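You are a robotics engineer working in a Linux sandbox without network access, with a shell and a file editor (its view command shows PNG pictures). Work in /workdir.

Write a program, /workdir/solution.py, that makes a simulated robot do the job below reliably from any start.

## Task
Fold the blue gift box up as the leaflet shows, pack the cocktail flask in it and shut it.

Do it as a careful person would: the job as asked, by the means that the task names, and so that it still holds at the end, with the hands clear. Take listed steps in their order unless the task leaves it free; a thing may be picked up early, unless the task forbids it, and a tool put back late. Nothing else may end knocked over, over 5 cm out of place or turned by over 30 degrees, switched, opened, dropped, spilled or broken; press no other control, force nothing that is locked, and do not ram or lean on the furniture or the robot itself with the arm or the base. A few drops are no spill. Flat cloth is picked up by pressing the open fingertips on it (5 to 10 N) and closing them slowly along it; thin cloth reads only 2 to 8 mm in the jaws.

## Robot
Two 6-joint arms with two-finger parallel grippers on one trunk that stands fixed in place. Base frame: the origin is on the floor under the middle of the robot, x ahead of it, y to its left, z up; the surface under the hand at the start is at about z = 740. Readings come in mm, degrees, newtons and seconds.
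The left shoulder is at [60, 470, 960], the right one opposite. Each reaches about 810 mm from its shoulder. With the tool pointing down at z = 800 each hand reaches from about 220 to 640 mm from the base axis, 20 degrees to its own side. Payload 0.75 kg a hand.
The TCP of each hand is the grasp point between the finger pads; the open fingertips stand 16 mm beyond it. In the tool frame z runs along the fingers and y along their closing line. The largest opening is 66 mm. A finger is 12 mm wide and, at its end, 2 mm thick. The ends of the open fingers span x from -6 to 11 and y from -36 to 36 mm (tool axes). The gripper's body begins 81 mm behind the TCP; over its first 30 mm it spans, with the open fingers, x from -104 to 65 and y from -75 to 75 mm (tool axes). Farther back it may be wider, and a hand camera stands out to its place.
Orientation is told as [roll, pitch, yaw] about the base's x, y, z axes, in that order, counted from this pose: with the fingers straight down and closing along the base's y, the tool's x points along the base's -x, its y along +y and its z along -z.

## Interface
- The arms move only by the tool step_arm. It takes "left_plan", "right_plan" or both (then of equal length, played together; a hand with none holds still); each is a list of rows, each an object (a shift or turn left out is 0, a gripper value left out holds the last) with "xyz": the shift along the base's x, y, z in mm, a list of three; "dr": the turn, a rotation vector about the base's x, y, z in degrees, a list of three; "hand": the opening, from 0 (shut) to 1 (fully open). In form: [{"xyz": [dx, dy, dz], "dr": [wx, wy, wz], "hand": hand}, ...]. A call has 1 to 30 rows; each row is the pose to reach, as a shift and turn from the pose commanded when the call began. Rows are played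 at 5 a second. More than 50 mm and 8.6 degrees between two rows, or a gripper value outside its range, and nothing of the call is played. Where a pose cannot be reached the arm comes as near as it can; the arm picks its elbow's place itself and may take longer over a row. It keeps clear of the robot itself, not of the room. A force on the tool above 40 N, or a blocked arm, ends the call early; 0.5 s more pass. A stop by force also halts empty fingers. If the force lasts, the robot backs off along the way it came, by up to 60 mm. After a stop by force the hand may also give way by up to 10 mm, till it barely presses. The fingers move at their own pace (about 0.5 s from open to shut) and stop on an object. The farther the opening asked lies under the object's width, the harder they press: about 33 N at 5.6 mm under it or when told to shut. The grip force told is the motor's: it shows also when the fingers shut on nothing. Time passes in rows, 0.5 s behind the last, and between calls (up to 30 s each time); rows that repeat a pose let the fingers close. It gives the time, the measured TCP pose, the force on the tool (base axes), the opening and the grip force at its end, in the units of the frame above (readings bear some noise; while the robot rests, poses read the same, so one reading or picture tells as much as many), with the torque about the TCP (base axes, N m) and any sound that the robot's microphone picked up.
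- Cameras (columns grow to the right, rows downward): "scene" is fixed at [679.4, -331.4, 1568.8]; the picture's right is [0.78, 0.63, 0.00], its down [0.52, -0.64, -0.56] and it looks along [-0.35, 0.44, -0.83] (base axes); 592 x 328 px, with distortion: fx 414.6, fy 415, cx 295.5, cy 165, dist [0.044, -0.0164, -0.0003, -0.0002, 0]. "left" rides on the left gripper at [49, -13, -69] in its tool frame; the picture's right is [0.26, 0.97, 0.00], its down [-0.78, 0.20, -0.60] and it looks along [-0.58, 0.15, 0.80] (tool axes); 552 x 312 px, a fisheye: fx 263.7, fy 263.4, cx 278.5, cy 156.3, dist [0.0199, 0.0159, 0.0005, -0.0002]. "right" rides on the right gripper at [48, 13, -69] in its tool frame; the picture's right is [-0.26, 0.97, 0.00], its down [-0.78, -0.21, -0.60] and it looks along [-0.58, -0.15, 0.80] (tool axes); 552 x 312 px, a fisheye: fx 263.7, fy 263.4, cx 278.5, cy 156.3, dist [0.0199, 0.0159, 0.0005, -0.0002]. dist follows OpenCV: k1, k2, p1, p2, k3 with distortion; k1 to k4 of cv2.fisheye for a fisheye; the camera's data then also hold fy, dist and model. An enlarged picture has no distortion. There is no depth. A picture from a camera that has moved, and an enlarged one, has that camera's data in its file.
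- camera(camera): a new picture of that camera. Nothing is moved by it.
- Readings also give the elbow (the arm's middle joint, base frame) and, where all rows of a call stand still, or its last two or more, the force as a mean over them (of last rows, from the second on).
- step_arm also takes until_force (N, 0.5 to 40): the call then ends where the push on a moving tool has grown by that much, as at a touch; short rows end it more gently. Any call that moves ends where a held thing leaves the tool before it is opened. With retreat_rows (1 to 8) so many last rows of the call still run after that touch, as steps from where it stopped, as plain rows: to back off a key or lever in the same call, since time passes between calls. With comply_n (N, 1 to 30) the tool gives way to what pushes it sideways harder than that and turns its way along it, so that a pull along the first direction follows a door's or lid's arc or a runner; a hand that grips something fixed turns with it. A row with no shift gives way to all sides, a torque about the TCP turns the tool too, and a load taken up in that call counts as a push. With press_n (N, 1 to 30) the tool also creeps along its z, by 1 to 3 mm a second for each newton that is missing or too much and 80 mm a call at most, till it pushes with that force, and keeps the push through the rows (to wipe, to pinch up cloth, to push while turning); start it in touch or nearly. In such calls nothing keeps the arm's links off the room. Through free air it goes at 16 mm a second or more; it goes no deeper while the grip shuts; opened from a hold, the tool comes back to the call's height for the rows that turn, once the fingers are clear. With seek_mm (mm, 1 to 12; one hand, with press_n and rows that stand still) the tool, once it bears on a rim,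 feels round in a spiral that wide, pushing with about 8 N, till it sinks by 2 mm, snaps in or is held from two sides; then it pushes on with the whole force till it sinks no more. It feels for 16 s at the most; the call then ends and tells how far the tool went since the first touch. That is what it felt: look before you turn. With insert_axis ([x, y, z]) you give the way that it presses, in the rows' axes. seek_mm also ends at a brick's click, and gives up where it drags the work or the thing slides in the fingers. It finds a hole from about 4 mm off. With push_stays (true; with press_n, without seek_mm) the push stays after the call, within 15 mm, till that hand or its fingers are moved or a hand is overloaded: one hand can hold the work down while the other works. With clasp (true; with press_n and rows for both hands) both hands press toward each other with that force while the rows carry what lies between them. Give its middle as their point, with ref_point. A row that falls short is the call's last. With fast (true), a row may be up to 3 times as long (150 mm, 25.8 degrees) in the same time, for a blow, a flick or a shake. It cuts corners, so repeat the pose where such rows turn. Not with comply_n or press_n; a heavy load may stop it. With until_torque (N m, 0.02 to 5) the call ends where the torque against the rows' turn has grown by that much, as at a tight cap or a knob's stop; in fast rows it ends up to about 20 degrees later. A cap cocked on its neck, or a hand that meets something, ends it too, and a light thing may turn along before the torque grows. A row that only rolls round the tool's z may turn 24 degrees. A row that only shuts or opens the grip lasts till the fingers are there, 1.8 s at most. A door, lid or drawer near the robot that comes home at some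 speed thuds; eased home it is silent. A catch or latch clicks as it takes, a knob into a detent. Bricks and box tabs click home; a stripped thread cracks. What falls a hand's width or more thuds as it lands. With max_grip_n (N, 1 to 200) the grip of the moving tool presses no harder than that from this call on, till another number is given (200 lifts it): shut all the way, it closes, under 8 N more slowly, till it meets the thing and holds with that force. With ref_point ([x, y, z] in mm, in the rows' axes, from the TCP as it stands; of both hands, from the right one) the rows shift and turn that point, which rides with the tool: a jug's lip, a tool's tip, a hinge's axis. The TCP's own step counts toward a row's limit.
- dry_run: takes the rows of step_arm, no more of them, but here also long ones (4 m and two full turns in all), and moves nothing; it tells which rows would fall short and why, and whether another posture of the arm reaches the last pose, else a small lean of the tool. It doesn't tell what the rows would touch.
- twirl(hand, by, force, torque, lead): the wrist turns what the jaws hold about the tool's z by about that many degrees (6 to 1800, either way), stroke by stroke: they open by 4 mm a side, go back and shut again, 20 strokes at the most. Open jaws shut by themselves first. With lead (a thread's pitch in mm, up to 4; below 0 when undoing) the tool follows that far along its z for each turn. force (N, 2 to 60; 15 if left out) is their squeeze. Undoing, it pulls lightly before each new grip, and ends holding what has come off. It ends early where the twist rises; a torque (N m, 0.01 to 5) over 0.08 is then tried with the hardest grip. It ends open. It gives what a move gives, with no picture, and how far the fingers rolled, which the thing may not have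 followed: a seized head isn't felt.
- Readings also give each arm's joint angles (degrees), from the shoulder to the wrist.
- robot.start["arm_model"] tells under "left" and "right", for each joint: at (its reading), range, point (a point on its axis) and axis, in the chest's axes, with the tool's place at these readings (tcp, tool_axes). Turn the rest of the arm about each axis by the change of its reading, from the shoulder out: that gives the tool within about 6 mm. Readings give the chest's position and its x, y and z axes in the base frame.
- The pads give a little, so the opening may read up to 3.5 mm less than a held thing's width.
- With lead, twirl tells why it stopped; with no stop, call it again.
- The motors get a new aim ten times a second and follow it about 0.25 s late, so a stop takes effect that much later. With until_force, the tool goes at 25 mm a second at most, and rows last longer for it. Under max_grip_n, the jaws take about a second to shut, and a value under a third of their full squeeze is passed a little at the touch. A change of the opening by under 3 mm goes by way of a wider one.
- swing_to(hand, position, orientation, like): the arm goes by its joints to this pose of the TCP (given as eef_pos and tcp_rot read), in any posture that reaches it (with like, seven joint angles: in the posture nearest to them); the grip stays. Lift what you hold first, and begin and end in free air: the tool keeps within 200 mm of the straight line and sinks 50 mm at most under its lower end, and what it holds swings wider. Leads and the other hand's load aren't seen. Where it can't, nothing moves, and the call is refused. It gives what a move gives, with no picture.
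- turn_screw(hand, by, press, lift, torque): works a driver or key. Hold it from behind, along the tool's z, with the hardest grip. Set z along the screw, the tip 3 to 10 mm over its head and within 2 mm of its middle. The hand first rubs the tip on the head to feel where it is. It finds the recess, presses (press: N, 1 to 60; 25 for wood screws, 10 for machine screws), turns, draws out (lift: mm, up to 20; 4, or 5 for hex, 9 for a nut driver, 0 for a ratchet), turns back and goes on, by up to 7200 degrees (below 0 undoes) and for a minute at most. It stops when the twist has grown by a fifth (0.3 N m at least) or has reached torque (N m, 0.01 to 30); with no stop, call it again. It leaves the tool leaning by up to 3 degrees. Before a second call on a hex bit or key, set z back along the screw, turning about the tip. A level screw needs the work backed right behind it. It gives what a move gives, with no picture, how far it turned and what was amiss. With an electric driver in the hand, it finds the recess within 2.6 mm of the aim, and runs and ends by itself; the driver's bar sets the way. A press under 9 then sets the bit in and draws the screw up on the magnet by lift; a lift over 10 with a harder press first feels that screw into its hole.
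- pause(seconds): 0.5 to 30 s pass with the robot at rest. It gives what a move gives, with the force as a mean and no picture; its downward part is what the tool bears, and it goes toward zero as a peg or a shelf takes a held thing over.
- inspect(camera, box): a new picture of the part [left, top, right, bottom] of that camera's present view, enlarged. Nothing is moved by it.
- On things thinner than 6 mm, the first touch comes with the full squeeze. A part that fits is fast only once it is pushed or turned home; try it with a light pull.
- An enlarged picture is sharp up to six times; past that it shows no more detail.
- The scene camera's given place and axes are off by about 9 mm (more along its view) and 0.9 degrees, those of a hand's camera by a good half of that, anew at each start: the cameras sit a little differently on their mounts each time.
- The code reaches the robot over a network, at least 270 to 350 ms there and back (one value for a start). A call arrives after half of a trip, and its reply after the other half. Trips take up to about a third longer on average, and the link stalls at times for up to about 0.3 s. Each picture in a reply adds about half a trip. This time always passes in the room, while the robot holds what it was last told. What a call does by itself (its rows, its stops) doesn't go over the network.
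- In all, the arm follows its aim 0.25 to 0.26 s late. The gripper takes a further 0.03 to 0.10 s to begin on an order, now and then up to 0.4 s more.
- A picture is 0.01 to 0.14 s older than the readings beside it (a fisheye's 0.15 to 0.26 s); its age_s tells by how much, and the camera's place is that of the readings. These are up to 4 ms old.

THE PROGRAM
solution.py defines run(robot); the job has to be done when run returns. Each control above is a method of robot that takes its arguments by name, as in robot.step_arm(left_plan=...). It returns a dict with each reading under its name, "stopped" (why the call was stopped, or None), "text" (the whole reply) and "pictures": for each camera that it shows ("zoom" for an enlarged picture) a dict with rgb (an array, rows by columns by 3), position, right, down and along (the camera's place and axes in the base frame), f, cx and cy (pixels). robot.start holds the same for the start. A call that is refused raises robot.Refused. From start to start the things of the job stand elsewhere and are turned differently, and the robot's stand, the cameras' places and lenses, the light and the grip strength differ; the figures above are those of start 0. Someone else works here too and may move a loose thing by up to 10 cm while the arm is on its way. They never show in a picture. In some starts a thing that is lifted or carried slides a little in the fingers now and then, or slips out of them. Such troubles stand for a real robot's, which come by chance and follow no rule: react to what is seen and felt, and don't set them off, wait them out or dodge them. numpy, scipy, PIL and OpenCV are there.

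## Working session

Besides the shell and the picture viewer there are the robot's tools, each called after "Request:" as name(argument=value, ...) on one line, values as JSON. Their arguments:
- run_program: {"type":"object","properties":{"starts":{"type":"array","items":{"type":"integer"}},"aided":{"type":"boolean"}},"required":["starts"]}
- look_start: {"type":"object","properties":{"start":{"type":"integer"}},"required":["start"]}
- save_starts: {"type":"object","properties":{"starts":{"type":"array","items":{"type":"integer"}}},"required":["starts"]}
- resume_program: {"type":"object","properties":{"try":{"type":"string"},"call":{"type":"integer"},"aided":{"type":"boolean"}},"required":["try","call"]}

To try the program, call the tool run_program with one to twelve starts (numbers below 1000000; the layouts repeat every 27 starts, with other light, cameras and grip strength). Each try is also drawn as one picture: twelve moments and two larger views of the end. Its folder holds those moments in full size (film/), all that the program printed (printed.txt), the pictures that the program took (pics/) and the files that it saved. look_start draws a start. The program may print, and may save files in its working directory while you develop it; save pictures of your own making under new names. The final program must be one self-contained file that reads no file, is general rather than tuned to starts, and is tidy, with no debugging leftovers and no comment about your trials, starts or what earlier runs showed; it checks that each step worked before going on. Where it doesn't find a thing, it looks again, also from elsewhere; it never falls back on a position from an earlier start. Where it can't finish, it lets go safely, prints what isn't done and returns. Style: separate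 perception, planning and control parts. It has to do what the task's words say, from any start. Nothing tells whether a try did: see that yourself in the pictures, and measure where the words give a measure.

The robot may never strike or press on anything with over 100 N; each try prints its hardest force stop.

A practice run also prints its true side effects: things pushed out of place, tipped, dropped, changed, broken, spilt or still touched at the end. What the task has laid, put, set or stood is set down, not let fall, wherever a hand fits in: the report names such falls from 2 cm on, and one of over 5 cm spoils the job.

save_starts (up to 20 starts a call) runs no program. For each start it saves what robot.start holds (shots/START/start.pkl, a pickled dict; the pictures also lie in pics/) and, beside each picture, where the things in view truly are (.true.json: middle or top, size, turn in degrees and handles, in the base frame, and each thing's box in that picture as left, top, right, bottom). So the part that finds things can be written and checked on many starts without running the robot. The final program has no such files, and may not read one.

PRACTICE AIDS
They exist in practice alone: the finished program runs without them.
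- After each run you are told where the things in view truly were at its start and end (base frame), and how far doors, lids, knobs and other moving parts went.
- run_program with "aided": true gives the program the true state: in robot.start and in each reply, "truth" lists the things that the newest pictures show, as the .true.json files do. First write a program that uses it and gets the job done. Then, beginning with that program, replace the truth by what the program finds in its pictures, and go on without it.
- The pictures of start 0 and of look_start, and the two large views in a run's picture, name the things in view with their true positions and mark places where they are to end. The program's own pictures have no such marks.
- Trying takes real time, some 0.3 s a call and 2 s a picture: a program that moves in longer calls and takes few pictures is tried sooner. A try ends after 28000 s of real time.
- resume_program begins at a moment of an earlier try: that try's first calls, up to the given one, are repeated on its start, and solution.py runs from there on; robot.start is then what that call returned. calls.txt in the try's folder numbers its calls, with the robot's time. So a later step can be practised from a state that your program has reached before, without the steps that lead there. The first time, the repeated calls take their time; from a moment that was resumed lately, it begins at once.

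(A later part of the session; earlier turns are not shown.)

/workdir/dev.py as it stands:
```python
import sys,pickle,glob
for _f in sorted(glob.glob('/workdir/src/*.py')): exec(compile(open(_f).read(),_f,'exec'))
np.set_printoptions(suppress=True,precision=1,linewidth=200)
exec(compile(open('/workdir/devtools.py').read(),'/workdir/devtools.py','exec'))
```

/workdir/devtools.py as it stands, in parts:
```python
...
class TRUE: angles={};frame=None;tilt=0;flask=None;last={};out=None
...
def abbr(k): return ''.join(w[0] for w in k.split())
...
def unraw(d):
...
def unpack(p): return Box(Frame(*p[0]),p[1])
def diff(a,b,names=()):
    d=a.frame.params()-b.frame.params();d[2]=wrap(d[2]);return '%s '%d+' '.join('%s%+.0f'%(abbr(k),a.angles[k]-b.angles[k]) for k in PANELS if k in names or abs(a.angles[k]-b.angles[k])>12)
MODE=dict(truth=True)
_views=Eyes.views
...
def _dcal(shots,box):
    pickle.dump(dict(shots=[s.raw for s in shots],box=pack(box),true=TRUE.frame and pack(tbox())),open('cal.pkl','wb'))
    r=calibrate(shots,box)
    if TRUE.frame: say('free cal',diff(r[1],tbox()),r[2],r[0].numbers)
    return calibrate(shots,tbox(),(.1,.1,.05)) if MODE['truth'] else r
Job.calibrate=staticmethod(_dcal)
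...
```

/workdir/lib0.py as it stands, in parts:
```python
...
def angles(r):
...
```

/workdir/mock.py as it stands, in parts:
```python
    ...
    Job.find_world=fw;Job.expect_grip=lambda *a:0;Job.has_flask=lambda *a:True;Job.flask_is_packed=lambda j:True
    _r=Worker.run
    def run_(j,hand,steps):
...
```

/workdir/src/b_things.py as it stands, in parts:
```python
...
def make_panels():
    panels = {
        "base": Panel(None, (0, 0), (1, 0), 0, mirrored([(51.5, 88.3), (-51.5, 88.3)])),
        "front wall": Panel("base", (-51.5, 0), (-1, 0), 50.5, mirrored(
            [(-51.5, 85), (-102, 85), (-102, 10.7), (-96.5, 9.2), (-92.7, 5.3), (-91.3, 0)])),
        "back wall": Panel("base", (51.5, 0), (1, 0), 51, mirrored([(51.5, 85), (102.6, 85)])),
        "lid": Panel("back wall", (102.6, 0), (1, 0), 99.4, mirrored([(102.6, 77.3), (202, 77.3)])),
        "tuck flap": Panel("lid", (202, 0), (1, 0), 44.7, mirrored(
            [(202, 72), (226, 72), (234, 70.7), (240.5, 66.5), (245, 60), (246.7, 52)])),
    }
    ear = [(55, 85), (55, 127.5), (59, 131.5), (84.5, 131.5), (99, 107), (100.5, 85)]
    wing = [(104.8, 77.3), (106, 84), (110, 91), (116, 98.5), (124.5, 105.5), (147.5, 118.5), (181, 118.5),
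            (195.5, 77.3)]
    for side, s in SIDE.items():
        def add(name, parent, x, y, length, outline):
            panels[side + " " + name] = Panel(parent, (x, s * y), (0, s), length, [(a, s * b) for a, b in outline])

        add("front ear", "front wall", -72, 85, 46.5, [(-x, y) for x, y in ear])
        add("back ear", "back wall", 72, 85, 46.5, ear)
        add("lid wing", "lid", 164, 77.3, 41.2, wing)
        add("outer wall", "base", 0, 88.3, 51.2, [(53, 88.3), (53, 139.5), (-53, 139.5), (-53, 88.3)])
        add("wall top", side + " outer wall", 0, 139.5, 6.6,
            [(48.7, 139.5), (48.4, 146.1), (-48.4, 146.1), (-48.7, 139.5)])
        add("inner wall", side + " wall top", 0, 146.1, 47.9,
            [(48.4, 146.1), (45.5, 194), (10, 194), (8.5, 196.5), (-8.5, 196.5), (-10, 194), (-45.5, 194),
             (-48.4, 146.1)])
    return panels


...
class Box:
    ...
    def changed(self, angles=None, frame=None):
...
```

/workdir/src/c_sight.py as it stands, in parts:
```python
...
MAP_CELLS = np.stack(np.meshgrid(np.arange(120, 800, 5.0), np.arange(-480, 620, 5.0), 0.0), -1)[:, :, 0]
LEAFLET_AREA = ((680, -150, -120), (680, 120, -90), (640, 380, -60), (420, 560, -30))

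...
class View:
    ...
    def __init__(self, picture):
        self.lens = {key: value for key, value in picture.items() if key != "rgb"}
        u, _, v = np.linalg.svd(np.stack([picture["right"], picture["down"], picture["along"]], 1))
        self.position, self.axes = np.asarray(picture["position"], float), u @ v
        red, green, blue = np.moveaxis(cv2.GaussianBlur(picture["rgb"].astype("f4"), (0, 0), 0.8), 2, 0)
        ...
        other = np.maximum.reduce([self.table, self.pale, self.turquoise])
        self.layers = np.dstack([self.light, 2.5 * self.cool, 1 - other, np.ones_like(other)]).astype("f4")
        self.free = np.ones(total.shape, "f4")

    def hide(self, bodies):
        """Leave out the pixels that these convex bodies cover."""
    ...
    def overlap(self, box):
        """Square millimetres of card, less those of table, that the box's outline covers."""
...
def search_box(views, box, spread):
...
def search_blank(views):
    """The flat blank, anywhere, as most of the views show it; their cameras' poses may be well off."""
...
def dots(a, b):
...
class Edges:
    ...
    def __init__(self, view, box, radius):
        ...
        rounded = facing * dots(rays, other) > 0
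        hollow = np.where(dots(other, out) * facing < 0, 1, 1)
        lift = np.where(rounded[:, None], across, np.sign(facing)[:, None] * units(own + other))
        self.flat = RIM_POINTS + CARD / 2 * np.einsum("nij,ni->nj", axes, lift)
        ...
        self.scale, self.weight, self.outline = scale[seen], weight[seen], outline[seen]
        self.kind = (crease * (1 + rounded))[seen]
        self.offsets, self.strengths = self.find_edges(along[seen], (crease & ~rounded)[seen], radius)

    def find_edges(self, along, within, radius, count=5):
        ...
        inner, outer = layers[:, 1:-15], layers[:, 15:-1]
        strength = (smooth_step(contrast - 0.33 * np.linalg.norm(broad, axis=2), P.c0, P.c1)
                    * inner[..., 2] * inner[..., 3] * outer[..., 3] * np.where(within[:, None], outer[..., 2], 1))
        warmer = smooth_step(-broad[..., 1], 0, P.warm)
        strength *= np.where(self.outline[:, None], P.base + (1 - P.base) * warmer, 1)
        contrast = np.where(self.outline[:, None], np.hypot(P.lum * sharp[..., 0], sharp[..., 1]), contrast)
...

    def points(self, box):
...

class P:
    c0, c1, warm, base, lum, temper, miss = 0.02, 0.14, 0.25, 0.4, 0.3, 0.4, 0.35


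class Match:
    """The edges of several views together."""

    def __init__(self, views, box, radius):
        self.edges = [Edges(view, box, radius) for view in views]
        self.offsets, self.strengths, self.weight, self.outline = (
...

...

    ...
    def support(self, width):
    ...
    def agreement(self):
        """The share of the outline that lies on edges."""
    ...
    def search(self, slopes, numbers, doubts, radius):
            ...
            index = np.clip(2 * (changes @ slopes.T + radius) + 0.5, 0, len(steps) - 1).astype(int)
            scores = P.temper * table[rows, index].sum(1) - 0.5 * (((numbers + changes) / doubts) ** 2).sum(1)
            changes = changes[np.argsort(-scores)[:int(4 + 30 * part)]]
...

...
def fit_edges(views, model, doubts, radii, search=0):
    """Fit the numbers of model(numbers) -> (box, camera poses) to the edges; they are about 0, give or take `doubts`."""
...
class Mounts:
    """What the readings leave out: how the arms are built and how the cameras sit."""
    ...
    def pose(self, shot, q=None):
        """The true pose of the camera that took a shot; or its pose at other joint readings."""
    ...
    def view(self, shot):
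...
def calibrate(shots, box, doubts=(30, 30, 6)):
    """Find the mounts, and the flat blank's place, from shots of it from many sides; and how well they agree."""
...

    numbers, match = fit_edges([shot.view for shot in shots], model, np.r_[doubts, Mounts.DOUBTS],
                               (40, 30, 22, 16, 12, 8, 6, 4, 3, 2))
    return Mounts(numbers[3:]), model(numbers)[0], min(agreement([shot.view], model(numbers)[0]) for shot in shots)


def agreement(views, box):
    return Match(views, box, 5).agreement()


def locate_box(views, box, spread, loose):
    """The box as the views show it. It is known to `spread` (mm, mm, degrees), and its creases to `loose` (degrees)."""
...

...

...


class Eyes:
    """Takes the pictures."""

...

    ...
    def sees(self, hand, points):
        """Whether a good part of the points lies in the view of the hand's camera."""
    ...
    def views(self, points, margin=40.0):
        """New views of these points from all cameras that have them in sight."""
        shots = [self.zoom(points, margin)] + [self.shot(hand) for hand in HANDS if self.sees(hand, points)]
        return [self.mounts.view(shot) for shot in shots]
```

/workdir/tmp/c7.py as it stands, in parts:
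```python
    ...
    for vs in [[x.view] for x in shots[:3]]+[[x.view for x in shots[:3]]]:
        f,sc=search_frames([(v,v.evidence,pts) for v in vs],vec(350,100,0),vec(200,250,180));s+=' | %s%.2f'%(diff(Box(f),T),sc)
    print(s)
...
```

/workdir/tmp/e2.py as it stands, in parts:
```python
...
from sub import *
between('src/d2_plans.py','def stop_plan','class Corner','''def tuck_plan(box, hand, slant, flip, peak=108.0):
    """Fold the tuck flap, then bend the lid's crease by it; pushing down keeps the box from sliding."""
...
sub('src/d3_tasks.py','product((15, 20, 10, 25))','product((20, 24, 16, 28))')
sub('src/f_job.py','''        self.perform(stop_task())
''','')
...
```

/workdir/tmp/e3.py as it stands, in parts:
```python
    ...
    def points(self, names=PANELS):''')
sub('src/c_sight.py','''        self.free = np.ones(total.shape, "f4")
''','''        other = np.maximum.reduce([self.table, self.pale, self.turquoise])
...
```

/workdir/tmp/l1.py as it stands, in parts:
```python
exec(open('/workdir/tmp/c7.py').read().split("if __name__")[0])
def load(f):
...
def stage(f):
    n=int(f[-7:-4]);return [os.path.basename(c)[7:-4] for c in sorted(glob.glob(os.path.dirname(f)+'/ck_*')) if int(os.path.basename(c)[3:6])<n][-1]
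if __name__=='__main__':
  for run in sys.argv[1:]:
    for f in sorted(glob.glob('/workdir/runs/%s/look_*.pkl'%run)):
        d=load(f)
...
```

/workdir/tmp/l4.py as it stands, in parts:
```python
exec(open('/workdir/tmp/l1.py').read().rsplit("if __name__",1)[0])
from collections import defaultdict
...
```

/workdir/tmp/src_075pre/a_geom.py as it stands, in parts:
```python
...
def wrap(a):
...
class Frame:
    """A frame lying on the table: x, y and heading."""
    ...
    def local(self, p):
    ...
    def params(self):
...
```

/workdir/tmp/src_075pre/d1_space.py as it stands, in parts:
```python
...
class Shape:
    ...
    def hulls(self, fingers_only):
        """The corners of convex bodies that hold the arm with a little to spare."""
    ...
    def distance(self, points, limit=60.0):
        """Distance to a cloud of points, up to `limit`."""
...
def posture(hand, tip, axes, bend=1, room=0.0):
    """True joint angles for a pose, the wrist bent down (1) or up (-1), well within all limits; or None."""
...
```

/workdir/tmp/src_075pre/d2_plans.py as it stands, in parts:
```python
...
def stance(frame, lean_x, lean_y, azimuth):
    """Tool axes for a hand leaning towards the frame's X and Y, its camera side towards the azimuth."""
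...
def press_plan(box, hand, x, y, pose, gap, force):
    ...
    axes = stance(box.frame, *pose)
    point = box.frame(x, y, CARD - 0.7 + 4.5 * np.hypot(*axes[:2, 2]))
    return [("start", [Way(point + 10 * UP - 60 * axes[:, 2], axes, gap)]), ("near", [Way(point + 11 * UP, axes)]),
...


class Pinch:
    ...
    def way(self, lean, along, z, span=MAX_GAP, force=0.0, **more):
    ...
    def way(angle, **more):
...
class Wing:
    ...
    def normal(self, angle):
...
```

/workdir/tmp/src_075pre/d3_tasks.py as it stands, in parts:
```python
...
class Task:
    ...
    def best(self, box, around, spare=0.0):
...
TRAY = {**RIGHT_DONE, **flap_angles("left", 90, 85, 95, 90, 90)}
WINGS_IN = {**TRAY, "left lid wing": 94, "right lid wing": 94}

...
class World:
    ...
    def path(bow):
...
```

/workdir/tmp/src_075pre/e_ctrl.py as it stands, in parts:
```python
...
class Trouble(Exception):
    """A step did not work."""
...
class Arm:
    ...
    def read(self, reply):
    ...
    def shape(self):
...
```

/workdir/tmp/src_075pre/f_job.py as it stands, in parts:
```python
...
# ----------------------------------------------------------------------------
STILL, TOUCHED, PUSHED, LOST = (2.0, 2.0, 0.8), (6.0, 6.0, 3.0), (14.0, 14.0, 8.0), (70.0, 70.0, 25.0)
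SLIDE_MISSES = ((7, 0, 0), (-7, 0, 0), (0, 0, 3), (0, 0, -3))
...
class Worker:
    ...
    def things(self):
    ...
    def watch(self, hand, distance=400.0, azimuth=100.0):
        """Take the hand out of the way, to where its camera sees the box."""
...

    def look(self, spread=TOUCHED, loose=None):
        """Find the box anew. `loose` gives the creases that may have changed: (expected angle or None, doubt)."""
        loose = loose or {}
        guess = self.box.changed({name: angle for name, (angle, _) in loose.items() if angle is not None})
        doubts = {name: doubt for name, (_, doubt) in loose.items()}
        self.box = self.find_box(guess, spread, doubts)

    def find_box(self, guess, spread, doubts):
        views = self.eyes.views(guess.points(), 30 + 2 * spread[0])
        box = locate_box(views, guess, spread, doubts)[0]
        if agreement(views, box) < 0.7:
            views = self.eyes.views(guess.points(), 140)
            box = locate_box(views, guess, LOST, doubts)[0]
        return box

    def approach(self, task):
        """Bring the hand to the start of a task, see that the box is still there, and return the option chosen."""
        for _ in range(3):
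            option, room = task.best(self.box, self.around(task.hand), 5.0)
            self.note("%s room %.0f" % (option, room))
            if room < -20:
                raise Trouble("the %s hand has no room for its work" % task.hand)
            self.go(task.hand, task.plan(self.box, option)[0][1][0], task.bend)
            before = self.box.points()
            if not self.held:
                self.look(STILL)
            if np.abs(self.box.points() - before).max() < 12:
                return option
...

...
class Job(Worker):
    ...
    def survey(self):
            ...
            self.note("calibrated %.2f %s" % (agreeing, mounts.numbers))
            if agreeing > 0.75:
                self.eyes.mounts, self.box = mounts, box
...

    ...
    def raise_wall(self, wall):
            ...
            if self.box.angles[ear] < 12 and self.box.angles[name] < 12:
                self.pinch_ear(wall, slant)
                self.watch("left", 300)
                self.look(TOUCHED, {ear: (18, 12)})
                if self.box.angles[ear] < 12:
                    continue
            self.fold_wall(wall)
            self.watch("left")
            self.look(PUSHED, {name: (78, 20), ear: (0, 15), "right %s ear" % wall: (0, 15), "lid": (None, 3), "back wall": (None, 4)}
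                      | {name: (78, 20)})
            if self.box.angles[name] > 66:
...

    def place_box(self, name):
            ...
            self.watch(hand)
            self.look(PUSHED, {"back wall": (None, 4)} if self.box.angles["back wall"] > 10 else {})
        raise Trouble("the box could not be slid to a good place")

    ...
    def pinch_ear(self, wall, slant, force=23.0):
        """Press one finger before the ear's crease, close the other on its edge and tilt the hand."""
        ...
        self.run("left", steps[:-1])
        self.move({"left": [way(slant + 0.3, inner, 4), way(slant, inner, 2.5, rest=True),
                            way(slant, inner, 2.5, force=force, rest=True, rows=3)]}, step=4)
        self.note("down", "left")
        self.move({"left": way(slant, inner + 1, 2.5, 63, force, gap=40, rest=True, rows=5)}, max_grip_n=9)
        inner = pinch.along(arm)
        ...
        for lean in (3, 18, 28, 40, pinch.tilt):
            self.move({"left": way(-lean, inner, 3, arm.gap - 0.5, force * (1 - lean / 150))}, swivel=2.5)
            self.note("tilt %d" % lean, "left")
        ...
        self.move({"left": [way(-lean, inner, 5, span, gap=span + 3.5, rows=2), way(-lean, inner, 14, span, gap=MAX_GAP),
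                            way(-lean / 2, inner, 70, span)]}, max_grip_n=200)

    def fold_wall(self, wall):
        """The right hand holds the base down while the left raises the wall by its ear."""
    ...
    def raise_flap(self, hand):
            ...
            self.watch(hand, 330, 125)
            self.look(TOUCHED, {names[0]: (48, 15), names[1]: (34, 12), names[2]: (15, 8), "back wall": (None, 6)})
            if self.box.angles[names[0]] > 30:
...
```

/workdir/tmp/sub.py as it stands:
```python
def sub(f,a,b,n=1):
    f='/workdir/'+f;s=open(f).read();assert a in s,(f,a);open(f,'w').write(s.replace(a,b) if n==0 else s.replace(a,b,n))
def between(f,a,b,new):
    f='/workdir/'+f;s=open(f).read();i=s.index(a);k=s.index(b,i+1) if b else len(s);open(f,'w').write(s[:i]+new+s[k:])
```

```bash
cd /workdir && python3 - <<'EOF'
import sys;sys.path.insert(0,'/workdir/tmp')
from sub import *
sub('src/c_sight.py','''        hollow = np.where(dots(other, out) * facing < 0, 1, 1)
        lift = np.where(rounded[:, None], across,''','''        lift = np.where(rounded[:, None], 0.35 * across,''')
EOF
cat > tmp/l5.py <<'EOF'
exec(open('/workdir/tmp/l1.py').read().rsplit("if __name__",1)[0])
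import multiprocessing as mp
def one(f):
    d=load(f);T=d['T'];rng=np.random.default_rng(int(f[-7:-4]));G=d['G'];dd=dict(d['doubts'])
    for k in ('front wall','back wall','lid'):
        if T.angles[k.replace('lid','back wall')]>30 and k not in dd: dd[k]=2.5
    G=G.changed({k:a+rng.normal()*1.5 for k,a in G.angles.items() if abs(a)>10},Frame(*(G.frame.params()+rng.normal(size=3)*(1,1,.4))))
    t=time.process_time();b,m=locate_box(d['views'],G,d['spread'],dd);t=time.process_time()-t;e=b.frame.params()-T.frame.params();e[2]=wrap(e[2])
    return f,stage(f),e,{k:b.angles[k]-T.angles[k] for k in dd},m.agreement(),t,d['tilt'],T.angles['back wall']>30
if __name__=='__main__':
    for a in sys.argv[2:]: k,v=a.split('=');setattr(P,k,float(v))
    fs=sorted(glob.glob('/workdir/runs/%s/look_*.pkl'%sys.argv[1]));R_=mp.Pool(2).map(one,fs)
    for f,st,e,an,ag,t,tilt,up in R_:
        bad=['%s%+.0f'%(abbr(k),v) for k,v in an.items() if abs(v)>(4 if k in('back wall','front wall','lid') else 8)]
        if bad or np.abs(e*(1,1,2)).max()>2.2 or ag<.7: print(f.split('/')[-2][-7:],f[-7:-4],st[:16],e,'%.2f'%ag,tilt,*bad)
    E=np.array([r[2] for r in R_ if r[7]]);print('mean',E.mean(0).round(2).tolist(),'rms',np.sqrt((E**2).mean(0)).round(2).tolist(),'t %.2f'%np.mean([r[5] for r in R_]))
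    print({abbr(k):'%.1f/%.1f'%(np.median(v),np.percentile(np.abs(v),90)) for k in PANELS for v in [[r[3][k] for r in R_ if k in r[3]]] if v})
EOF
export OMP_NUM_THREADS=1; time python3 tmp/l5.py '074_start*'
```

```text
_start0 117 raise_wall_back [-0.2 -0.6 -0.2] 0.89 0 lbe+36
_start0 337 raise_flap_right [-0.3 -0.1 -0.3] 0.79 0 rwt+8 riw-8
_start0 552 shut_lid [ 0.2 -0.  -0.1] 0.77 0 l+79
start10 202 raise_wall_back [ 0.  -0.3 -0.1] 0.89 0 lbe+38
start16 104 raise_wall_back [-0.1  0.1 -0. ] 0.94 0 lbe+41
start16 315 lock_sides [0.6 4.  0.8] 0.76 0
start16 341 lock_sides [-0.4  1.  -0.2] 0.91 0 l+4
start25 199 raise_wall_back [ 0.  -0.9 -0.1] 0.64 0 bw+77
start25 247 raise_wall_front [ 0.  -2.3  0.2] 0.81 1
_start4 148 raise_wall_back [-0.8  2.3  0.1] 0.94 0
_start4 167 raise_wall_back [-0.3  1.1  0. ] 0.92 0 lbe+38
_start5 075 raise_wall_back [-105.1   24.  -127.8] 0.23 0
_start5 094 raise_wall_back [ -95.1   -3.8 -130.5] 0.14 0
_start5 113 raise_wall_back [ -77.8   -9.8 -114.1] 0.15 0
_start5 132 raise_wall_back [ -95.2   20.9 -135.6] 0.15 0
_start5 151 raise_wall_back [ -76.3   -5.8 -114.5] 0.15 0
_start5 170 raise_wall_back [ -70.6    8.1 -117. ] 0.14 0
_start5 189 raise_wall_back [ -69.    16.5 -116.7] 0.15 0
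_start9 103 raise_wall_back [-0.  -0.3  0.1] 0.88 0 lbe+41
_start9 238 raise_flap_left [-0.9  0.2  0.1] 0.89 0 l+5
_start9 336 lock_sides [-0.6 -0.3  0.2] 0.91 0 l+4
_start9 417 fold_wings [-0.2 -0.2 -0.1] 0.88 0 l+4
_start9 515 shut_lid [-1.   0.8 -0.1] 0.78 0 l+78
mean [-0.02, 0.0, 0.04] rms [0.41, 0.8, 0.21] t 0.34
{'fw': '0.4/1.3', 'bw': '-0.6/2.0', 'l': '1.0/3.2', 'tf': '1.5/1.6', 'lfe': '1.1/7.0', 'lbe': '-0.2/38.1', 'llw': '0.5/1.1', 'low': '0.5/2.3', 'lwt': '1.2/3.7', 'liw': '-0.2/2.2', 'rfe': '-0.4/1.3', 'rbe': '0.5/1.6', 'rlw': '1.8/2.1', 'row': '-0.3/0.9', 'rwt': '3.8/7.5', 'riw': '-3.9/7.4'}
real	0m48.808s
user	1m25.723s
sys	0m6.735s
```

```bash
cd /workdir && python3 - <<'EOF'
import sys;sys.path.insert(0,'/workdir/tmp')
from sub import *
between('src/c_sight.py','def locate_box','class Eyes:','''def scan_crease(views, box, name, expected, doubt):
    """The angle, of all that a crease can have, that the views support best."""
    def score(angle):
        state = box.changed({name: angle})
        return (Match(views, state, 8).support(4.5) + sum(view.overlap(state) for view in views) / P.area
                - min(((angle - expected) / doubt) ** 2 / 2, 4))

    low, high = next(limits for word, limits in CREASE_LIMITS.items() if word in name)
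    return max([box.angles[name], *np.arange(low, high + 1, 6 if name in ("lid", "back wall") else 10)], key=score)


def locate_box(views, guess, spread, loose):
    """The box as the views show it, and how well. It is known to `spread` (mm, mm, degrees), its creases to `loose`."""
    poses, doubts = [(view.position, view.axes) for view in views], np.r_[spread, list(loose.values())]

    def fitted(box, radii, search):
        def model(numbers):
            return box.changed({name: box.angles[name] + turned for name, turned in zip(loose, numbers[3:])},
                               Frame(*(box.frame.params() + numbers[:3]))), poses

        numbers, match = fit_edges(views, model, doubts, radii, search)
        return model(numbers)[0], match.agreement()

    box = search_box(views, guess, 2 * vec(*spread)) if spread[0] > 12 else guess
    unknown = [name for name, doubt in loose.items() if doubt > 8]
    if unknown:
        box = fitted(box, (22, 12), 2)[0]
        for name in unknown:
            box = box.changed({name: scan_crease(views, box, name, guess.angles[name], loose[name])})
        box = guess.changed({name: box.angles[name] for name in unknown}, box.frame)
    return fitted(box, (20, 13, 8, 4, 3), 3)


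''')
sub('src/c_sight.py','LEAFLET_AREA =','CREASE_LIMITS = {"ear": (-70, 110), "wing": (0, 130), "tuck": (0, 110), "lid": (-6, 90), "wall": (0, 90)}\nLEAFLET_AREA =')
sub('src/c_sight.py','temper, miss = 0.02, 0.14, 0.25, 0.4, 0.3, 0.4, 0.35','temper, miss, area = 0.02, 0.14, 0.25, 0.4, 0.3, 0.4, 0.35, 300')
sub('tmp/l5.py','m.agreement()','m')
sub('tmp/l5.py',"    G=G.changed({k:a+","    for k in dd:\n        if dd[k]>8 and ('top' in k or 'inner' in k): dd[k]=8\n    G=G.changed({k:a+")
EOF
cat > tmp/l6.py <<'EOF'
# scans with a flat prior, at the true pose
exec(open('/workdir/tmp/l1.py').read().rsplit("if __name__",1)[0])
import multiprocessing as mp
def one(f):
    d=load(f);T=d['T'];st=stage(f);out=[]
    if not d['doubts'] or d['tilt']>1: return out
    ks=[k for k,v in d['doubts'].items() if v>8 and 'top' not in k and 'inner' not in k]
    if 'prepare' in st: ks=[k for k in PANELS if 'ear' in k and st.split('_')[-1] in k]+[st.split('_')[-1]+' outer wall']
    if 'wings' in st: ks=['left lid wing','right lid wing']
    if 'shut' in st: ks=['lid','tuck flap']
    for k in ks:
        a=scan_crease(d['views'],T.changed({k:T.angles[k]+40}),k,0,1e3);out.append((f.split('/')[-2][-7:],f[-7:-4],st,abbr(k),round(T.angles[k]),round(a),k in d['doubts'] and d['doubts'][k]>8))
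    return out
if __name__=='__main__':
    for a in sys.argv[2:]: k,v=a.split('=');setattr(P,k,float(v))
    R_=sum(mp.Pool(2).map(one,sorted(glob.glob('/workdir/runs/%s/look_*.pkl'%sys.argv[1]))),[])
    for r in R_:
        if abs(r[4]-r[5])>9: print(*r)
    print(len(R_))
EOF
export OMP_NUM_THREADS=1; time python3 tmp/l5.py '074_start*' | grep -v start5;  time python3 tmp/l6.py '074_start*' | grep -v start5
```

```text
_start0 467 fold_wings [ 0.3  1.2 -0. ] 0.86 0 l-4
start16 315 lock_sides [0.5 4.  0.8] 0.77 0
start16 341 lock_sides [-0.4  1.  -0.2] 0.91 0 l+4
start25 247 raise_wall_front [ 0.  -2.3  0.2] 0.81 1
_start4 148 raise_wall_back [-0.8  2.3  0.1] 0.94 0
_start9 238 raise_flap_left [-0.9  0.2  0.1] 0.90 0 l+5
_start9 336 lock_sides [-0.6 -0.3  0.2] 0.91 0 l+4
_start9 417 fold_wings [-0.2 -0.2 -0.1] 0.88 0 l+4
mean [-0.02, -0.01, 0.05] rms [0.4, 0.8, 0.21] t 0.41
{'fw': '0.4/1.3', 'bw': '-0.6/2.0', 'l': '0.9/3.1', 'tf': '1.5/1.6', 'lfe': '1.2/6.9', 'lbe': '-0.3/2.7', 'llw': '0.5/1.3', 'low': '0.6/2.3', 'lwt': '0.7/3.2', 'liw': '0.6/2.2', 'rfe': '-0.4/1.4', 'rbe': '0.4/1.4', 'rlw': '1.6/3.2', 'row': '-0.2/0.9', 'rwt': '3.1/5.8', 'riw': '-3.1/5.5'}
start25 275 raise_wall_front lfe 0 10 True
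start25 292 raise_wall_front lfe 0 10 True
start25 308 raise_wall_front lfe 0 10 True
start25 324 raise_wall_front lfe 0 10 True
start25 374 raise_wall_front lfe 0 10 True
_start9 453 fold_wings rlw 88 100 False
150
real	0m58.304s
user	1m42.321s
sys	0m5.997s

real	0m24.072s
user	0m42.214s
sys	0m1.524s
```

```bash
cd /workdir && cat > tmp/c8.py <<'EOF'
exec(open('/workdir/dev.py').read())
import multiprocessing as mp
def one(f):
    d=pickle.load(open(f,'rb'));T=unpack(d['true']);shots=[unraw(s) for s in d['shots']];t=time.process_time()
    m0=Mounts();views=[m0.view(s) for s in shots]
    b0=search_blank(views);t1=time.process_time()
    m,b,ag=calibrate(shots,b0);t2=time.process_time()
    m2=os.path.dirname(f)+'/mounts2.pkl';old=Mounts(pickle.load(open(m2,'rb'))) if os.path.exists(m2) else calibrate(shots,T,(.1,.1,.05))[0];s=''
    for h in HANDS:
        e=[]
        for sh in shots:
            if sh.camera==h:
                q=posture(h,T.frame(0,SIDE[h]*60,10),stance(Frame(0,0,0),0,SIDE[h]*10,len(e)*40));
                if q is not None: e.append(b.frame.local(m.builds[h].pose(q)[0])-T.frame.local(old.builds[h].pose(q)[0]))
        s+=' %s %s'%(h[0],np.abs(e).max(0))
    return '%s start %s -> %s ag %.2f %s  %.0f+%.0fs'%(f.split('/')[-2],diff(b0,T),diff(b,T),ag,s,t1-t,t2-t1)
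if __name__=='__main__':
    for r in mp.Pool(2).map(one,sorted(glob.glob('/workdir/runs/%s/cal.pkl'%sys.argv[1]))): print(r)
EOF
export OMP_NUM_THREADS=1; time python3 tmp/c8.py '074_start*'
```

```text
multiprocessing.pool.RemoteTraceback: 
"""
Traceback (most recent call last):
  File "/workdir/tmp/c8.py", line 15, in one
    s+=' %s %s'%(h[0],np.abs(e).max(0))
                      ~~~~~~~~~~~~~^^^
ValueError: zero-size array to reduction operation maximum which has no identity
"""

The above exception was the direct cause of the following exception:

Traceback (most recent call last):
  File "/workdir/tmp/c8.py", line 18, in <module>
    for r in mp.Pool(2).map(one,sorted(glob.glob('/workdir/runs/%s/cal.pkl'%sys.argv[1]))): print(r)
             ~~~~~~~~~~~~~~^^^^^^^^^^^^^^^^^^^^^^^^^^^^^^^^^^^^^^^^^^^^^^^^^^^^^^^^^^^^^^^
ValueError: zero-size array to reduction operation maximum which has no identity

real	0m23.898s
user	0m43.148s
sys	0m3.594s
```

```bash
cd /workdir && sed -i 's/q=posture(h,T.frame(0,SIDE\[h\]\*60,10),stance(Frame(0,0,0),0,SIDE\[h\]\*10,len(e)\*40));/q=posture(h,vec(400,70+SIDE[h]*60,750),stance(Frame(0,0,0),-10,SIDE[h]*20,180+len(e)*20));/' tmp/c8.py; export OMP_NUM_THREADS=1; time python3 tmp/c8.py '074_start*'
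```

```text
074_start0 start [-3.1 10.9 -3.1]  -> [ 1.5 -4.  -0.3]  ag 0.70  l [0.1 0.1 0.7] r [0.2 0.6 0.7]  4+2s
074_start10 start [ 0.8 -6.3 -0.7]  -> [ 4.2 -2.1 -0.3]  ag 0.67  l [0.1 0.2 0.3] r [0.2 0.2 1. ]  4+2s
074_start14 start [ 8.   4.9 -0.6]  -> [ 2.1 -1.8 -0.3]  ag 0.73  l [0.1 0.  0.7] r [0.1 0.  1. ]  4+2s
074_start16 start [-1.4  3.   1.5]  -> [2.9 1.4 0.2]  ag 0.32  l [0.2 0.2 1.2] r [0.3 0.3 1.1]  4+2s
074_start25 start [ 11.7 -17.7   1. ]  -> [0.9 3.2 0.4]  ag 0.72  l [0.  0.1 0.8] r [0.2 0.2 1.1]  4+2s
074_start4 start [ 7.  -9.6 -0.2]  -> [-2.2  2.6  0.4]  ag 0.44  l [0.1 0.2 0.6] r [0.3 0.2 1. ]  3+2s
074_start5 start [-1.7  8.3  1.1]  -> [-2.1 -1.5  0.3]  ag 0.73  l [0.1 0.2 1.6] r [0.1 0.6 0.2]  3+2s
074_start9 start [12.   6.8  0.8]  -> [ 1.9 -1.8 -0.5]  ag 0.77  l [0.1 0.2 0.4] r [0.1 0.6 0.3]  3+2s
real	0m23.689s
user	0m42.718s
sys	0m3.726s
```

```bash
cd /workdir && sed -i 's/np.abs(e).max(0))/np.mean(e,0))/; s/    return .%s start/    ag2=np.sort([agreement([m.view(x)],b) for x in shots]);mb,bb,_=calibrate(shots,b0.changed(frame=Frame(*(b0.frame.params()+(70,40,25)))));s+=" %s bad %s %s"%((ag2[[0,1,2,5,11]]*100).round(),diff(bb,T),(np.sort([agreement([mb.view(x)],bb) for x in shots])[[0,1,2,5,11]]*100).round())\n&/' tmp/c8.py; export OMP_NUM_THREADS=1; time python3 tmp/c8.py '074_start*' | cut -c1-12,55-
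```

```text
074_start0 s  ag 0.70  l [-0.1 -0.1  0.7] r [-0.2  0.6  0.7] [70. 73. 75. 80. 89.] bad [61.9 40.7 25.4]  [6. 6. 7. 8. 9.]  4+2s
074_start10 ]  ag 0.67  l [-0.1 -0.2  0.3] r [ 0.2 -0.2  1. ] [67. 68. 70. 75. 81.] bad [72.8 46.6 24.1]  [ 7.  7.  8. 10. 14.]  4+2s
074_start14 ]  ag 0.73  l [-0.1 -0.   0.7] r [ 0.1 -0.   1. ] [73. 74. 78. 83. 92.] bad [48.8 29.9 10.5]  [ 4.  5.  6. 10. 15.]  3+2s
074_start16 ag 0.32  l [-0.2 -0.2  1.2] r [-0.3  0.3  1.1] [31. 34. 72. 82. 86.] bad [64.4 34.6 27.5]  [ 4.  7.  8.  8. 10.]  3+2s
074_start25 ]  ag 0.72  l [ 0.  -0.1  0.8] r [-0.2  0.2  1.1] [72. 76. 78. 83. 88.] bad [50.6 31.2 15. ]  [ 5.  9. 11. 12. 18.]  3+2s
074_start4 s  ag 0.44  l [-0.1 -0.2  0.6] r [-0.3  0.2  1. ] [44. 51. 68. 75. 83.] bad [73.8 47.8 26.9]  [ 6.  8.  8.  9. 11.]  3+2s
074_start5 s  ag 0.73  l [-0.1  0.2  1.6] r [ 0.1 -0.6  0.2] [73. 73. 76. 84. 91.] bad [65.9 55.7 27.2]  [ 5.  7.  8.  9. 15.]  3+2s
074_start9 s  ag 0.77  l [-0.1 -0.2  0.4] r [0.1 0.6 0.3] [77. 77. 80. 83. 89.] bad [78.3 57.3 26.5]  [ 5.  5.  8.  8. 10.]  3+2s
real	0m29.370s
user	0m54.373s
sys	0m3.437s
```

```bash
cd /workdir && cat > tmp/e4.py <<'EOF'
import sys,re;sys.path.insert(0,'/workdir/tmp')
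from sub import *
between('src/c_sight.py','class P:','class Match:','')
for a,b in {'P.c0, P.c1':'0.02, 0.14','P.warm':'0.25','P.base + (1 - P.base) * warmer':'0.4 + 0.6 * warmer','P.lum':'0.3','P.temper':'self.TRUST','P.miss':'0.35','P.area':'300'}.items(): sub('src/c_sight.py',a,b,0)
sub('src/c_sight.py','''    """The edges of several views together."""
''','''    """The edges of several views together."""

    TRUST = 0.4
''')
sub('src/c_sight.py','''        self.kind = (crease * (1 + rounded))[seen]
''','')
sub('src/c_sight.py','''    return Mounts(numbers[3:]), model(numbers)[0], min(agreement([shot.view], model(numbers)[0]) for shot in shots)


def agreement(views, box):
    return Match(views, box, 5).agreement()
''','''    found = model(numbers)[0]
    return Mounts(numbers[3:]), found, np.percentile([Match([shot.view], found, 5).agreement() for shot in shots], 20)
''')
sub('src/c_sight.py','''    numbers, match = fit_edges([shot.view for shot in shots], model, np.r_[doubts, Mounts.DOUBTS],
                               (40, 30, 22, 16, 12, 8, 6, 4, 3, 2))''','''    radii = 50, 45, 40, 35, 30, 22, 16, 12, 8, 6, 4, 3, 2
    numbers = fit_edges([shot.view for shot in shots], model, np.r_[doubts, Mounts.DOUBTS], radii)[0]''')
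sub('src/c_sight.py','''        return [self.mounts.view(shot) for shot in shots]
''' if False else '''if self.sees(hand, points)]
        return''','''if self.sees(hand, points)]
        for shot, (hand, arm) in product(shots, self.rig.arms.items()):
            self.mounts.view(shot).hide(arm.shape.hulls(fingers_only=shot.camera == hand))
        return''')
sub('src/c_sight.py','''hand))
        return [self.mounts.view(shot) for shot in shots]''','''hand))
        return [shot.view for shot in shots]''')
sub('src/c_sight.py','''        self.layers = np.dstack([self.light, 2.5 * self.cool, 1 - other, np.ones_like(other)]).astype("f4")
        self.free = np.ones(total.shape, "f4")
''','''        self.free = np.ones(total.shape, "f4")
        self.layers = np.dstack([self.light, 2.5 * self.cool, 1 - other, self.free]).astype("f4")
''')
between('src/f_job.py','    def look(self','    def approach','''    def look(self, spread=TOUCHED, loose=None):
        """Find the box anew. `loose` gives the creases that may have changed: (expected angle or None, doubt)."""
        standing = [name for name in ("front wall", "back wall") if self.box.angles[name] > 30]
        loose = {**dict.fromkeys(standing + ["lid"] * bool(standing), (None, 2.5)), **(loose or {})}
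        guess = self.box.changed({name: angle for name, (angle, _) in loose.items() if angle is not None})
        doubts = {name: doubt for name, (_, doubt) in loose.items()}
        self.box = self.find_box(guess, spread, doubts)

    def find_box(self, guess, spread, doubts):
        """Look where the box should be, then farther round, and at last also from elsewhere."""
        found = []
        for reach in (spread, LOST, ANYWHERE, ANYWHERE):
            if len(found) == 3:
                for hand in HANDS:
                    if self.idle(hand):
                        self.watch(hand, 500, 130)
            found.append(locate_box(self.eyes.views(guess.points(), 30 + 2 * reach[0]), guess, reach, doubts))
            box, agreeing = max(found, key=lambda pair: pair[1])
            self.note("agreeing %.2f" % found[-1][1]) if found[-1][1] < 0.7 else None
            if agreeing > 0.66 - 0.06 * len(found):
                return box
        raise Trouble("the box was not found")

    def idle(self, hand):
        return self.arms[hand].load is None and self.arms[hand].shape.distance(self.things()) > 15

''')
sub('src/f_job.py','STILL, TOUCHED, PUSHED, LOST = (2.0, 2.0, 0.8), (6.0, 6.0, 3.0), (14.0, 14.0, 8.0), (70.0, 70.0, 25.0)',
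'STILL, TOUCHED, PUSHED = (3.0, 3.0, 1.2), (6.0, 6.0, 3.0), (14.0, 14.0, 8.0)\nLOST, ANYWHERE = (60.0, 60.0, 22.0), (110.0, 110.0, 90.0)')
sub('src/f_job.py','agreeing > 0.75','agreeing > 0.55')
sub('src/f_job.py','{names[0]: (48, 15), names[1]: (34, 12), names[2]: (15, 8)','{names[0]: (48, 15), names[1]: (34, 8), names[2]: (15, 8)')
sub('src/f_job.py','''            self.look(PUSHED, {name: (78, 20), ear: (0, 15), "right %s ear" % wall: (0, 15), "lid": (None, 3), "back wall": (None, 4)}
                      | {name: (78, 20)})''','''            self.box = self.box.changed({name: 78})
            self.look(PUSHED, {name: (78, 20), ear: (-20, 20), "right %s ear" % wall: (0, 15)})''')
sub('src/f_job.py','self.look(PUSHED, {"back wall": (None, 4)} if self.box.angles["back wall"] > 10 else {})','self.look(PUSHED)')
sub('src/f_job.py','inner, 2.5, rest=True)','inner, 3, rest=True)')
sub('src/f_job.py','inner, 2.5, force=force','inner, 3, force=force')
sub('src/f_job.py','inner + 1, 2.5, 63','inner + 1, 3, 63')
sub('src/f_job.py','way(-lean, inner, 3, arm.gap - 0.5','way(-lean, inner, 3.5, arm.gap - 0.5')
sub('src/f_job.py','''                self.pinch_ear(wall, slant)
                self.watch("left", 300)
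                self.look(TOUCHED, {ear: (18, 12)})
                if self.box.angles[ear] < 12:
                    continue''','''                lifted = self.pinch_ear(wall, slant)
                self.watch("left", 300)
                self.look(TOUCHED, {ear: (22 * lifted, 6)})
                if self.box.angles[ear] < 12:
                    continue''')
sub('src/f_job.py','''way(-lean / 2, inner, 70, span)]}, max_grip_n=200)
''','''way(-lean / 2, inner, 70, span)]}, max_grip_n=200)
        return lean >= 40
''')
sub('src/d2_plans.py','CARD - 0.7 + 4.5','CARD + 4.5')
sub('devtools.py',"MODE=dict(truth=True)","MODE=dict(truth=False,pin=True)")
sub('devtools.py',"if MODE['truth'] else r","if MODE['pin'] and TRUE.frame else r")
EOF
python3 tmp/e4.py; cat > tmp/c8.py <<'EOF'
exec(open('/workdir/dev.py').read())
import multiprocessing as mp
def one(f):
    d=pickle.load(open(f,'rb'));T=unpack(d['true']);shots=[unraw(s) for s in d['shots']]
    m0=Mounts();views=[m0.view(s) for s in shots];b0=search_blank(views);s=''
    for p in ((0,0,0),(20,15,4),(-20,15,-4),(0,-30,6)):
        m,b,ag=calibrate(shots,b0.changed(frame=Frame(*(b0.frame.params()+p))));s+=' | %s%.2f'%(diff(b,T),ag)
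    return f.split('/')[-2]+s
if __name__=='__main__':
    for r in mp.Pool(2).map(one,sorted(glob.glob('/workdir/runs/%s/cal.pkl'%sys.argv[1]))): print(r)
EOF
export OMP_NUM_THREADS=1; time python3 tmp/c8.py '074_start*'; grep -h "tilt\|shut" runs/074_start{9,0,16}/log.txt | cut -c1-110 | head -40
```

```text
074_start0 | [ 1.5 -4.  -0.3] 0.76 | [ 1.7 -3.8 -0.3] 0.76 | [ 1.3 -3.9 -0.3] 0.76 | [ 1.5 -4.2 -0.3] 0.76
074_start10 | [ 4.2 -2.1 -0.3] 0.71 | [ 4.4 -2.  -0.3] 0.71 | [ 4.1 -2.  -0.3] 0.71 | [ 4.2 -2.4 -0.3] 0.71
074_start14 | [ 2.1 -1.8 -0.3] 0.81 | [ 2.3 -1.6 -0.3] 0.81 | [ 1.9 -1.7 -0.3] 0.81 | [ 2.1 -2.1 -0.3] 0.81
074_start16 | [2.9 1.4 0.2] 0.76 | [3.  1.6 0.2] 0.76 | [2.7 1.5 0.2] 0.76 | [2.9 1.1 0.2] 0.76
074_start25 | [0.9 3.2 0.4] 0.79 | [1.1 3.4 0.4] 0.79 | [0.7 3.3 0.4] 0.79 | [0.9 3.  0.4] 0.79
074_start4 | [-2.2  2.6  0.4] 0.70 | [-2.   2.7  0.4] 0.70 | [-2.3  2.7  0.4] 0.70 | [-2.2  2.3  0.4] 0.70
074_start5 | [-2.1 -1.5  0.3] 0.80 | [-2.  -1.2  0.3] 0.80 | [-2.3 -1.3  0.3] 0.80 | [-2.1 -1.7  0.3] 0.80
074_start9 | [ 1.9 -1.8 -0.5] 0.82 | [ 2.1 -1.7 -0.5] 0.82 | [ 1.7 -1.7 -0.5] 0.82 | [ 1.9 -2.1 -0.5] 0.82
69 shut -11.5 l [ 72. 102.  -1.] e[-0.3  1.  -2.1] 0.3 F[-1. -0. 21.] g59.1 
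70 tilt 3 l [ 73. 102.   2.] e[-0.1  0.2 -2.8] 0.1 F[-4.  5. 23.] g58.8 lbe=6 
71 tilt 10 l [ 73. 101.   6.] e[ 0.1  0.2 -2.5] 0.7 F[-2.  4. 24.] g58.2 lbe=15 
72 tilt 18 l [ 73. 100.   9.] e[ 0.4  0.2 -2.6] 0.9 F[-3.  7. 24.] g57.4 lbe=24 
73 tilt 28 l [73. 97. 14.] e[ 0.6 -0.2 -2.3] 1.6 F[-3.  7. 24.] g56.0 lbe=36 
74 tilt 40 l [74. 94. 18.] e[ 0.9  0.6 -2.4] 1.9 F[-3.  8. 24.] g52.6 lbe=50 
75 tilt 42 l [74. 95. 19.] e[ 1.1  3.2 -1.8] 2.0 F[-5. 11. 27.] g50.7 
146 shut -12.1 l [-72. 102.  -1.] e[-0.5  0.4 -2.1] 0.4 F[-6.  1. 22.] g59.1 
147 tilt 3 l [-72. 103.   2.] e[-0.6  0.6 -2.9] 0.3 F[-7.  3. 29.] g58.8 lfe=7 
148 tilt 10 l [-72. 102.   5.] e[-0.3  0.7 -2.8] 0.5 F[-7.  4. 26.] g58.2 lfe=15 
149 tilt 18 l [-72. 101.   9.] e[-0.3  0.8 -2.9] 1.1 F[-5.  6. 25.] g57.4 lfe=24 
150 tilt 28 l [-71.  99.  14.] e[ 0.1  1.  -2.6] 1.6 F[-4.  6. 24.] g56.0 lfe=36 
151 tilt 40 l [-71.  96.  18.] e[ 0.6  2.2 -2.8] 2.1 F[-4.  8. 24.] g52.4 lfe=49 
152 tilt 45 l [-70.  97.  19.] e[ 1.   5.8 -2.3] 2.5 F[-6.  9. 26.] g49.3 lfe=52 
326 shut r [ -7. -80.  19.] e[ 1.1 -0.4  2.7] 0.6 F[-5. -8. 10.] g19.3 riw=83 rwt=82 row=90 llw=-2 
352 shut l [-10.  85.  14.] e[ 1.5  5.1 -1.6] 0.5 F[-1.  2.  9.] g8.4 rwt=89 lwt=68 liw=112 h=-1 
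== shut_lid call 476 t=885
508 shut l [31. -2. 75.] e[ 9.5 -2.2 14.3] 2.4 F[ 5. -3. 30.] g47.3 l=-4 tf=89 
    self.shut_lid()
  File "/workdir/src/f_job.py", line 515, in shut_lid
    raise Trouble("the lid did not stay shut")
<run_path>.Trouble: the lid did not stay shut
END Trouble: the lid did not stay shut
83 shut -10.9 l [ 72. 102.   1.] e[-0.1  1.4 -0.8] 0.5 F[-0. -1. 20.] g58.6 
84 tilt 3 l [ 72. 102.   3.] e[ 0.1  0.3 -1.5] 0.4 F[-5.  5. 26.] g58.4 lbe=6 
85 tilt 10 l [ 72. 102.   6.] e[ 0.   0.4 -1.7] 0.6 F[-3.  5. 24.] g58.0 lbe=14 
86 tilt 18 l [ 72. 100.  10.] e[ 0.2 -0.1 -1.6] 0.9 F[-4.  6. 24.] g57.0 lbe=24 
87 tilt 28 l [72. 98. 15.] e[ 0.  -0.2 -1.4] 1.2 F[-3.  7. 25.] g55.6 lbe=36 
88 tilt 40 l [73. 95. 19.] e[ 0.3  0.6 -1.3] 1.6 F[-3.  8. 24.] g52.4 lbe=50 
89 tilt 42 l [73. 94. 20.] e[ 0.3  1.6 -0.6] 1.7 F[-5. 10. 25.] g52.0 lbe=52 
176 shut -13.8 l [-74. 101.   1.] e[-2.6 -0.2 -0.9] 0.5 F[-6.  1. 22.] g61.2 lbe=-30 
177 tilt 3 l [-74. 101.   3.] e[-2.5  0.2 -1.5] 0.5 F[-8.  5. 29.] g61.0 lfe=7 
178 tilt 10 l [-74. 101.   7.] e[-2.5  0.2 -1.6] 0.6 F[-9.  4. 29.] g60.4 lfe=16 
179 tilt 18 l [-73.  99.  11.] e[-2.1 -0.1 -1.5] 1.2 F[-7.  6. 26.] g59.6 lfe=26 
180 tilt 28 l [-74.  96.  15.] e[-2.3 -0.2 -1.6] 1.2 F[-5.  5. 25.] g57.8 lfe=38 
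181 tilt 40 l [-73.  93.  20.] e[-2.1  0.  -1.8] 1.8 F[-7.  8. 27.] g54.8 lfe=53 
182 tilt 45 l [-73.  91.  21.] e[-1.8  1.  -0.9] 1.7 F[-6.  8. 28.] g53.2 lfe=58 
362 shut r [ -9. -87.  19.] e[ 2.9 -2.5  2.8] 0.6 F[-2. -6.  8.] g8.0 riw=111 rwt=69 rfe=90 x=409 y=74 
388 shut l [-10.  85.  17.] e[1.2 5.1 0.5] 0.6 F[-4.  4. 12.] g8.6 lwt=70 liw=110 
== shut_lid call 513 t=942
real	0m59.942s
user	1m53.755s
sys	0m4.499s
```

```bash
cd /workdir && export OMP_NUM_THREADS=1; (timeout 500 python3 mock.py 9 2>&1 | tail -3; tail -3 /tmp/mock_start9/log.txt|cut -c1-200) & (timeout 500 python3 mock.py 2 2>&1 | tail -3;  tail -3 /tmp/mock_start2/log.txt | cut -c1-200); wait; cat > tmp/t9.py <<'EOF'
exec(open('/workdir/tmp/l1.py').read().rsplit("if __name__",1)[0])
for f,k in (('074_start5/look_075',ANYWHERE),('074_start5/look_094',ANYWHERE),('074_start9/look_374',LOST),('074_start9/look_469',LOST),('074_start9/look_374',ANYWHERE),('074_start9/look_248',LOST)):
    d=load('/workdir/runs/%s.pkl'%f);G=d['G'] if '5/' in f else d['T'].changed(frame=Frame(*(d['T'].frame.params()+(70,-60,20))));t=time.process_time()
    b,a=locate_box(d['views'],G,k,d['doubts']);print(f,diff(b,d['T']),round(a,2),round(time.process_time()-t,1))
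EOF
python3 tmp/t9.py; cat solution.py; cp -r src tmp/src_075
```

```text
raise_wall_back Trouble: the back wall did not stay up 13 s real
MOCK 9: 120 calls 251 s
Trouble: the back wall did not stay up

END Trouble: the back wall did not stay up
raise_wall_back Trouble: the back wall did not stay up 29 s real
MOCK 2: 139 calls 298 s
Trouble: the back wall did not stay up

END Trouble: the back wall did not stay up
074_start5/look_075 [-0.8  0.9  0.1]  0.98 1.3
074_start5/look_094 [-1.   0.8 -0. ]  0.98 1.0
074_start9/look_374 [-0.3 -0.4  0. ]  0.85 1.1
074_start9/look_469 [ 57.4  -7.7 103.3] llw-83 0.26 1.2
074_start9/look_374 [-0.3 -0.4  0. ]  0.84 1.1
074_start9/look_248 [-0.4 -0.7 -0. ]  0.95 1.1
exec(open('/workdir/dev.py').read())
def run(robot):
    attempt(lambda:Job(robot).do())
```

```bash
cd /workdir && export OMP_NUM_THREADS=1; sed -i 's/^    _r=Worker.run$/    _p=Job.pinch_ear;Job.pinch_ear=lambda *a:_p(*a) or True\n    _r=Worker.run/' mock.py; (timeout 500 python3 mock.py 9 2>&1 | tail -3; tail -3 /tmp/mock_start9/log.txt|cut -c1-200) & (timeout 500 python3 mock.py 2 2>&1 | tail -3;  tail -3 /tmp/mock_start2/log.txt | cut -c1-200); wait
```

```text
shut_lid DONE 15 s real
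MOCK 9: 340 calls 780 s
338 held l [-40.   8.  46.] e[ -2.7   8.3 -14.8] 2.2 F[0. 0. 0.] g47.5 
339 off l [-25.  22. 129.] e[-0.1  0.1 -0.1] 0.0 F[0. 0. 0.] g47.5 
END DONE
shut_lid DONE 25 s real
MOCK 2: 360 calls 846 s
358 held l [-40.   8.  46.] e[ -2.7   8.3 -14.8] 2.2 F[0. 0. 0.] g47.5 
359 off l [-25.  22. 129.] e[-0.1  0.1 -0.1] 0.0 F[0. 0. 0.] g47.5 
END DONE
```

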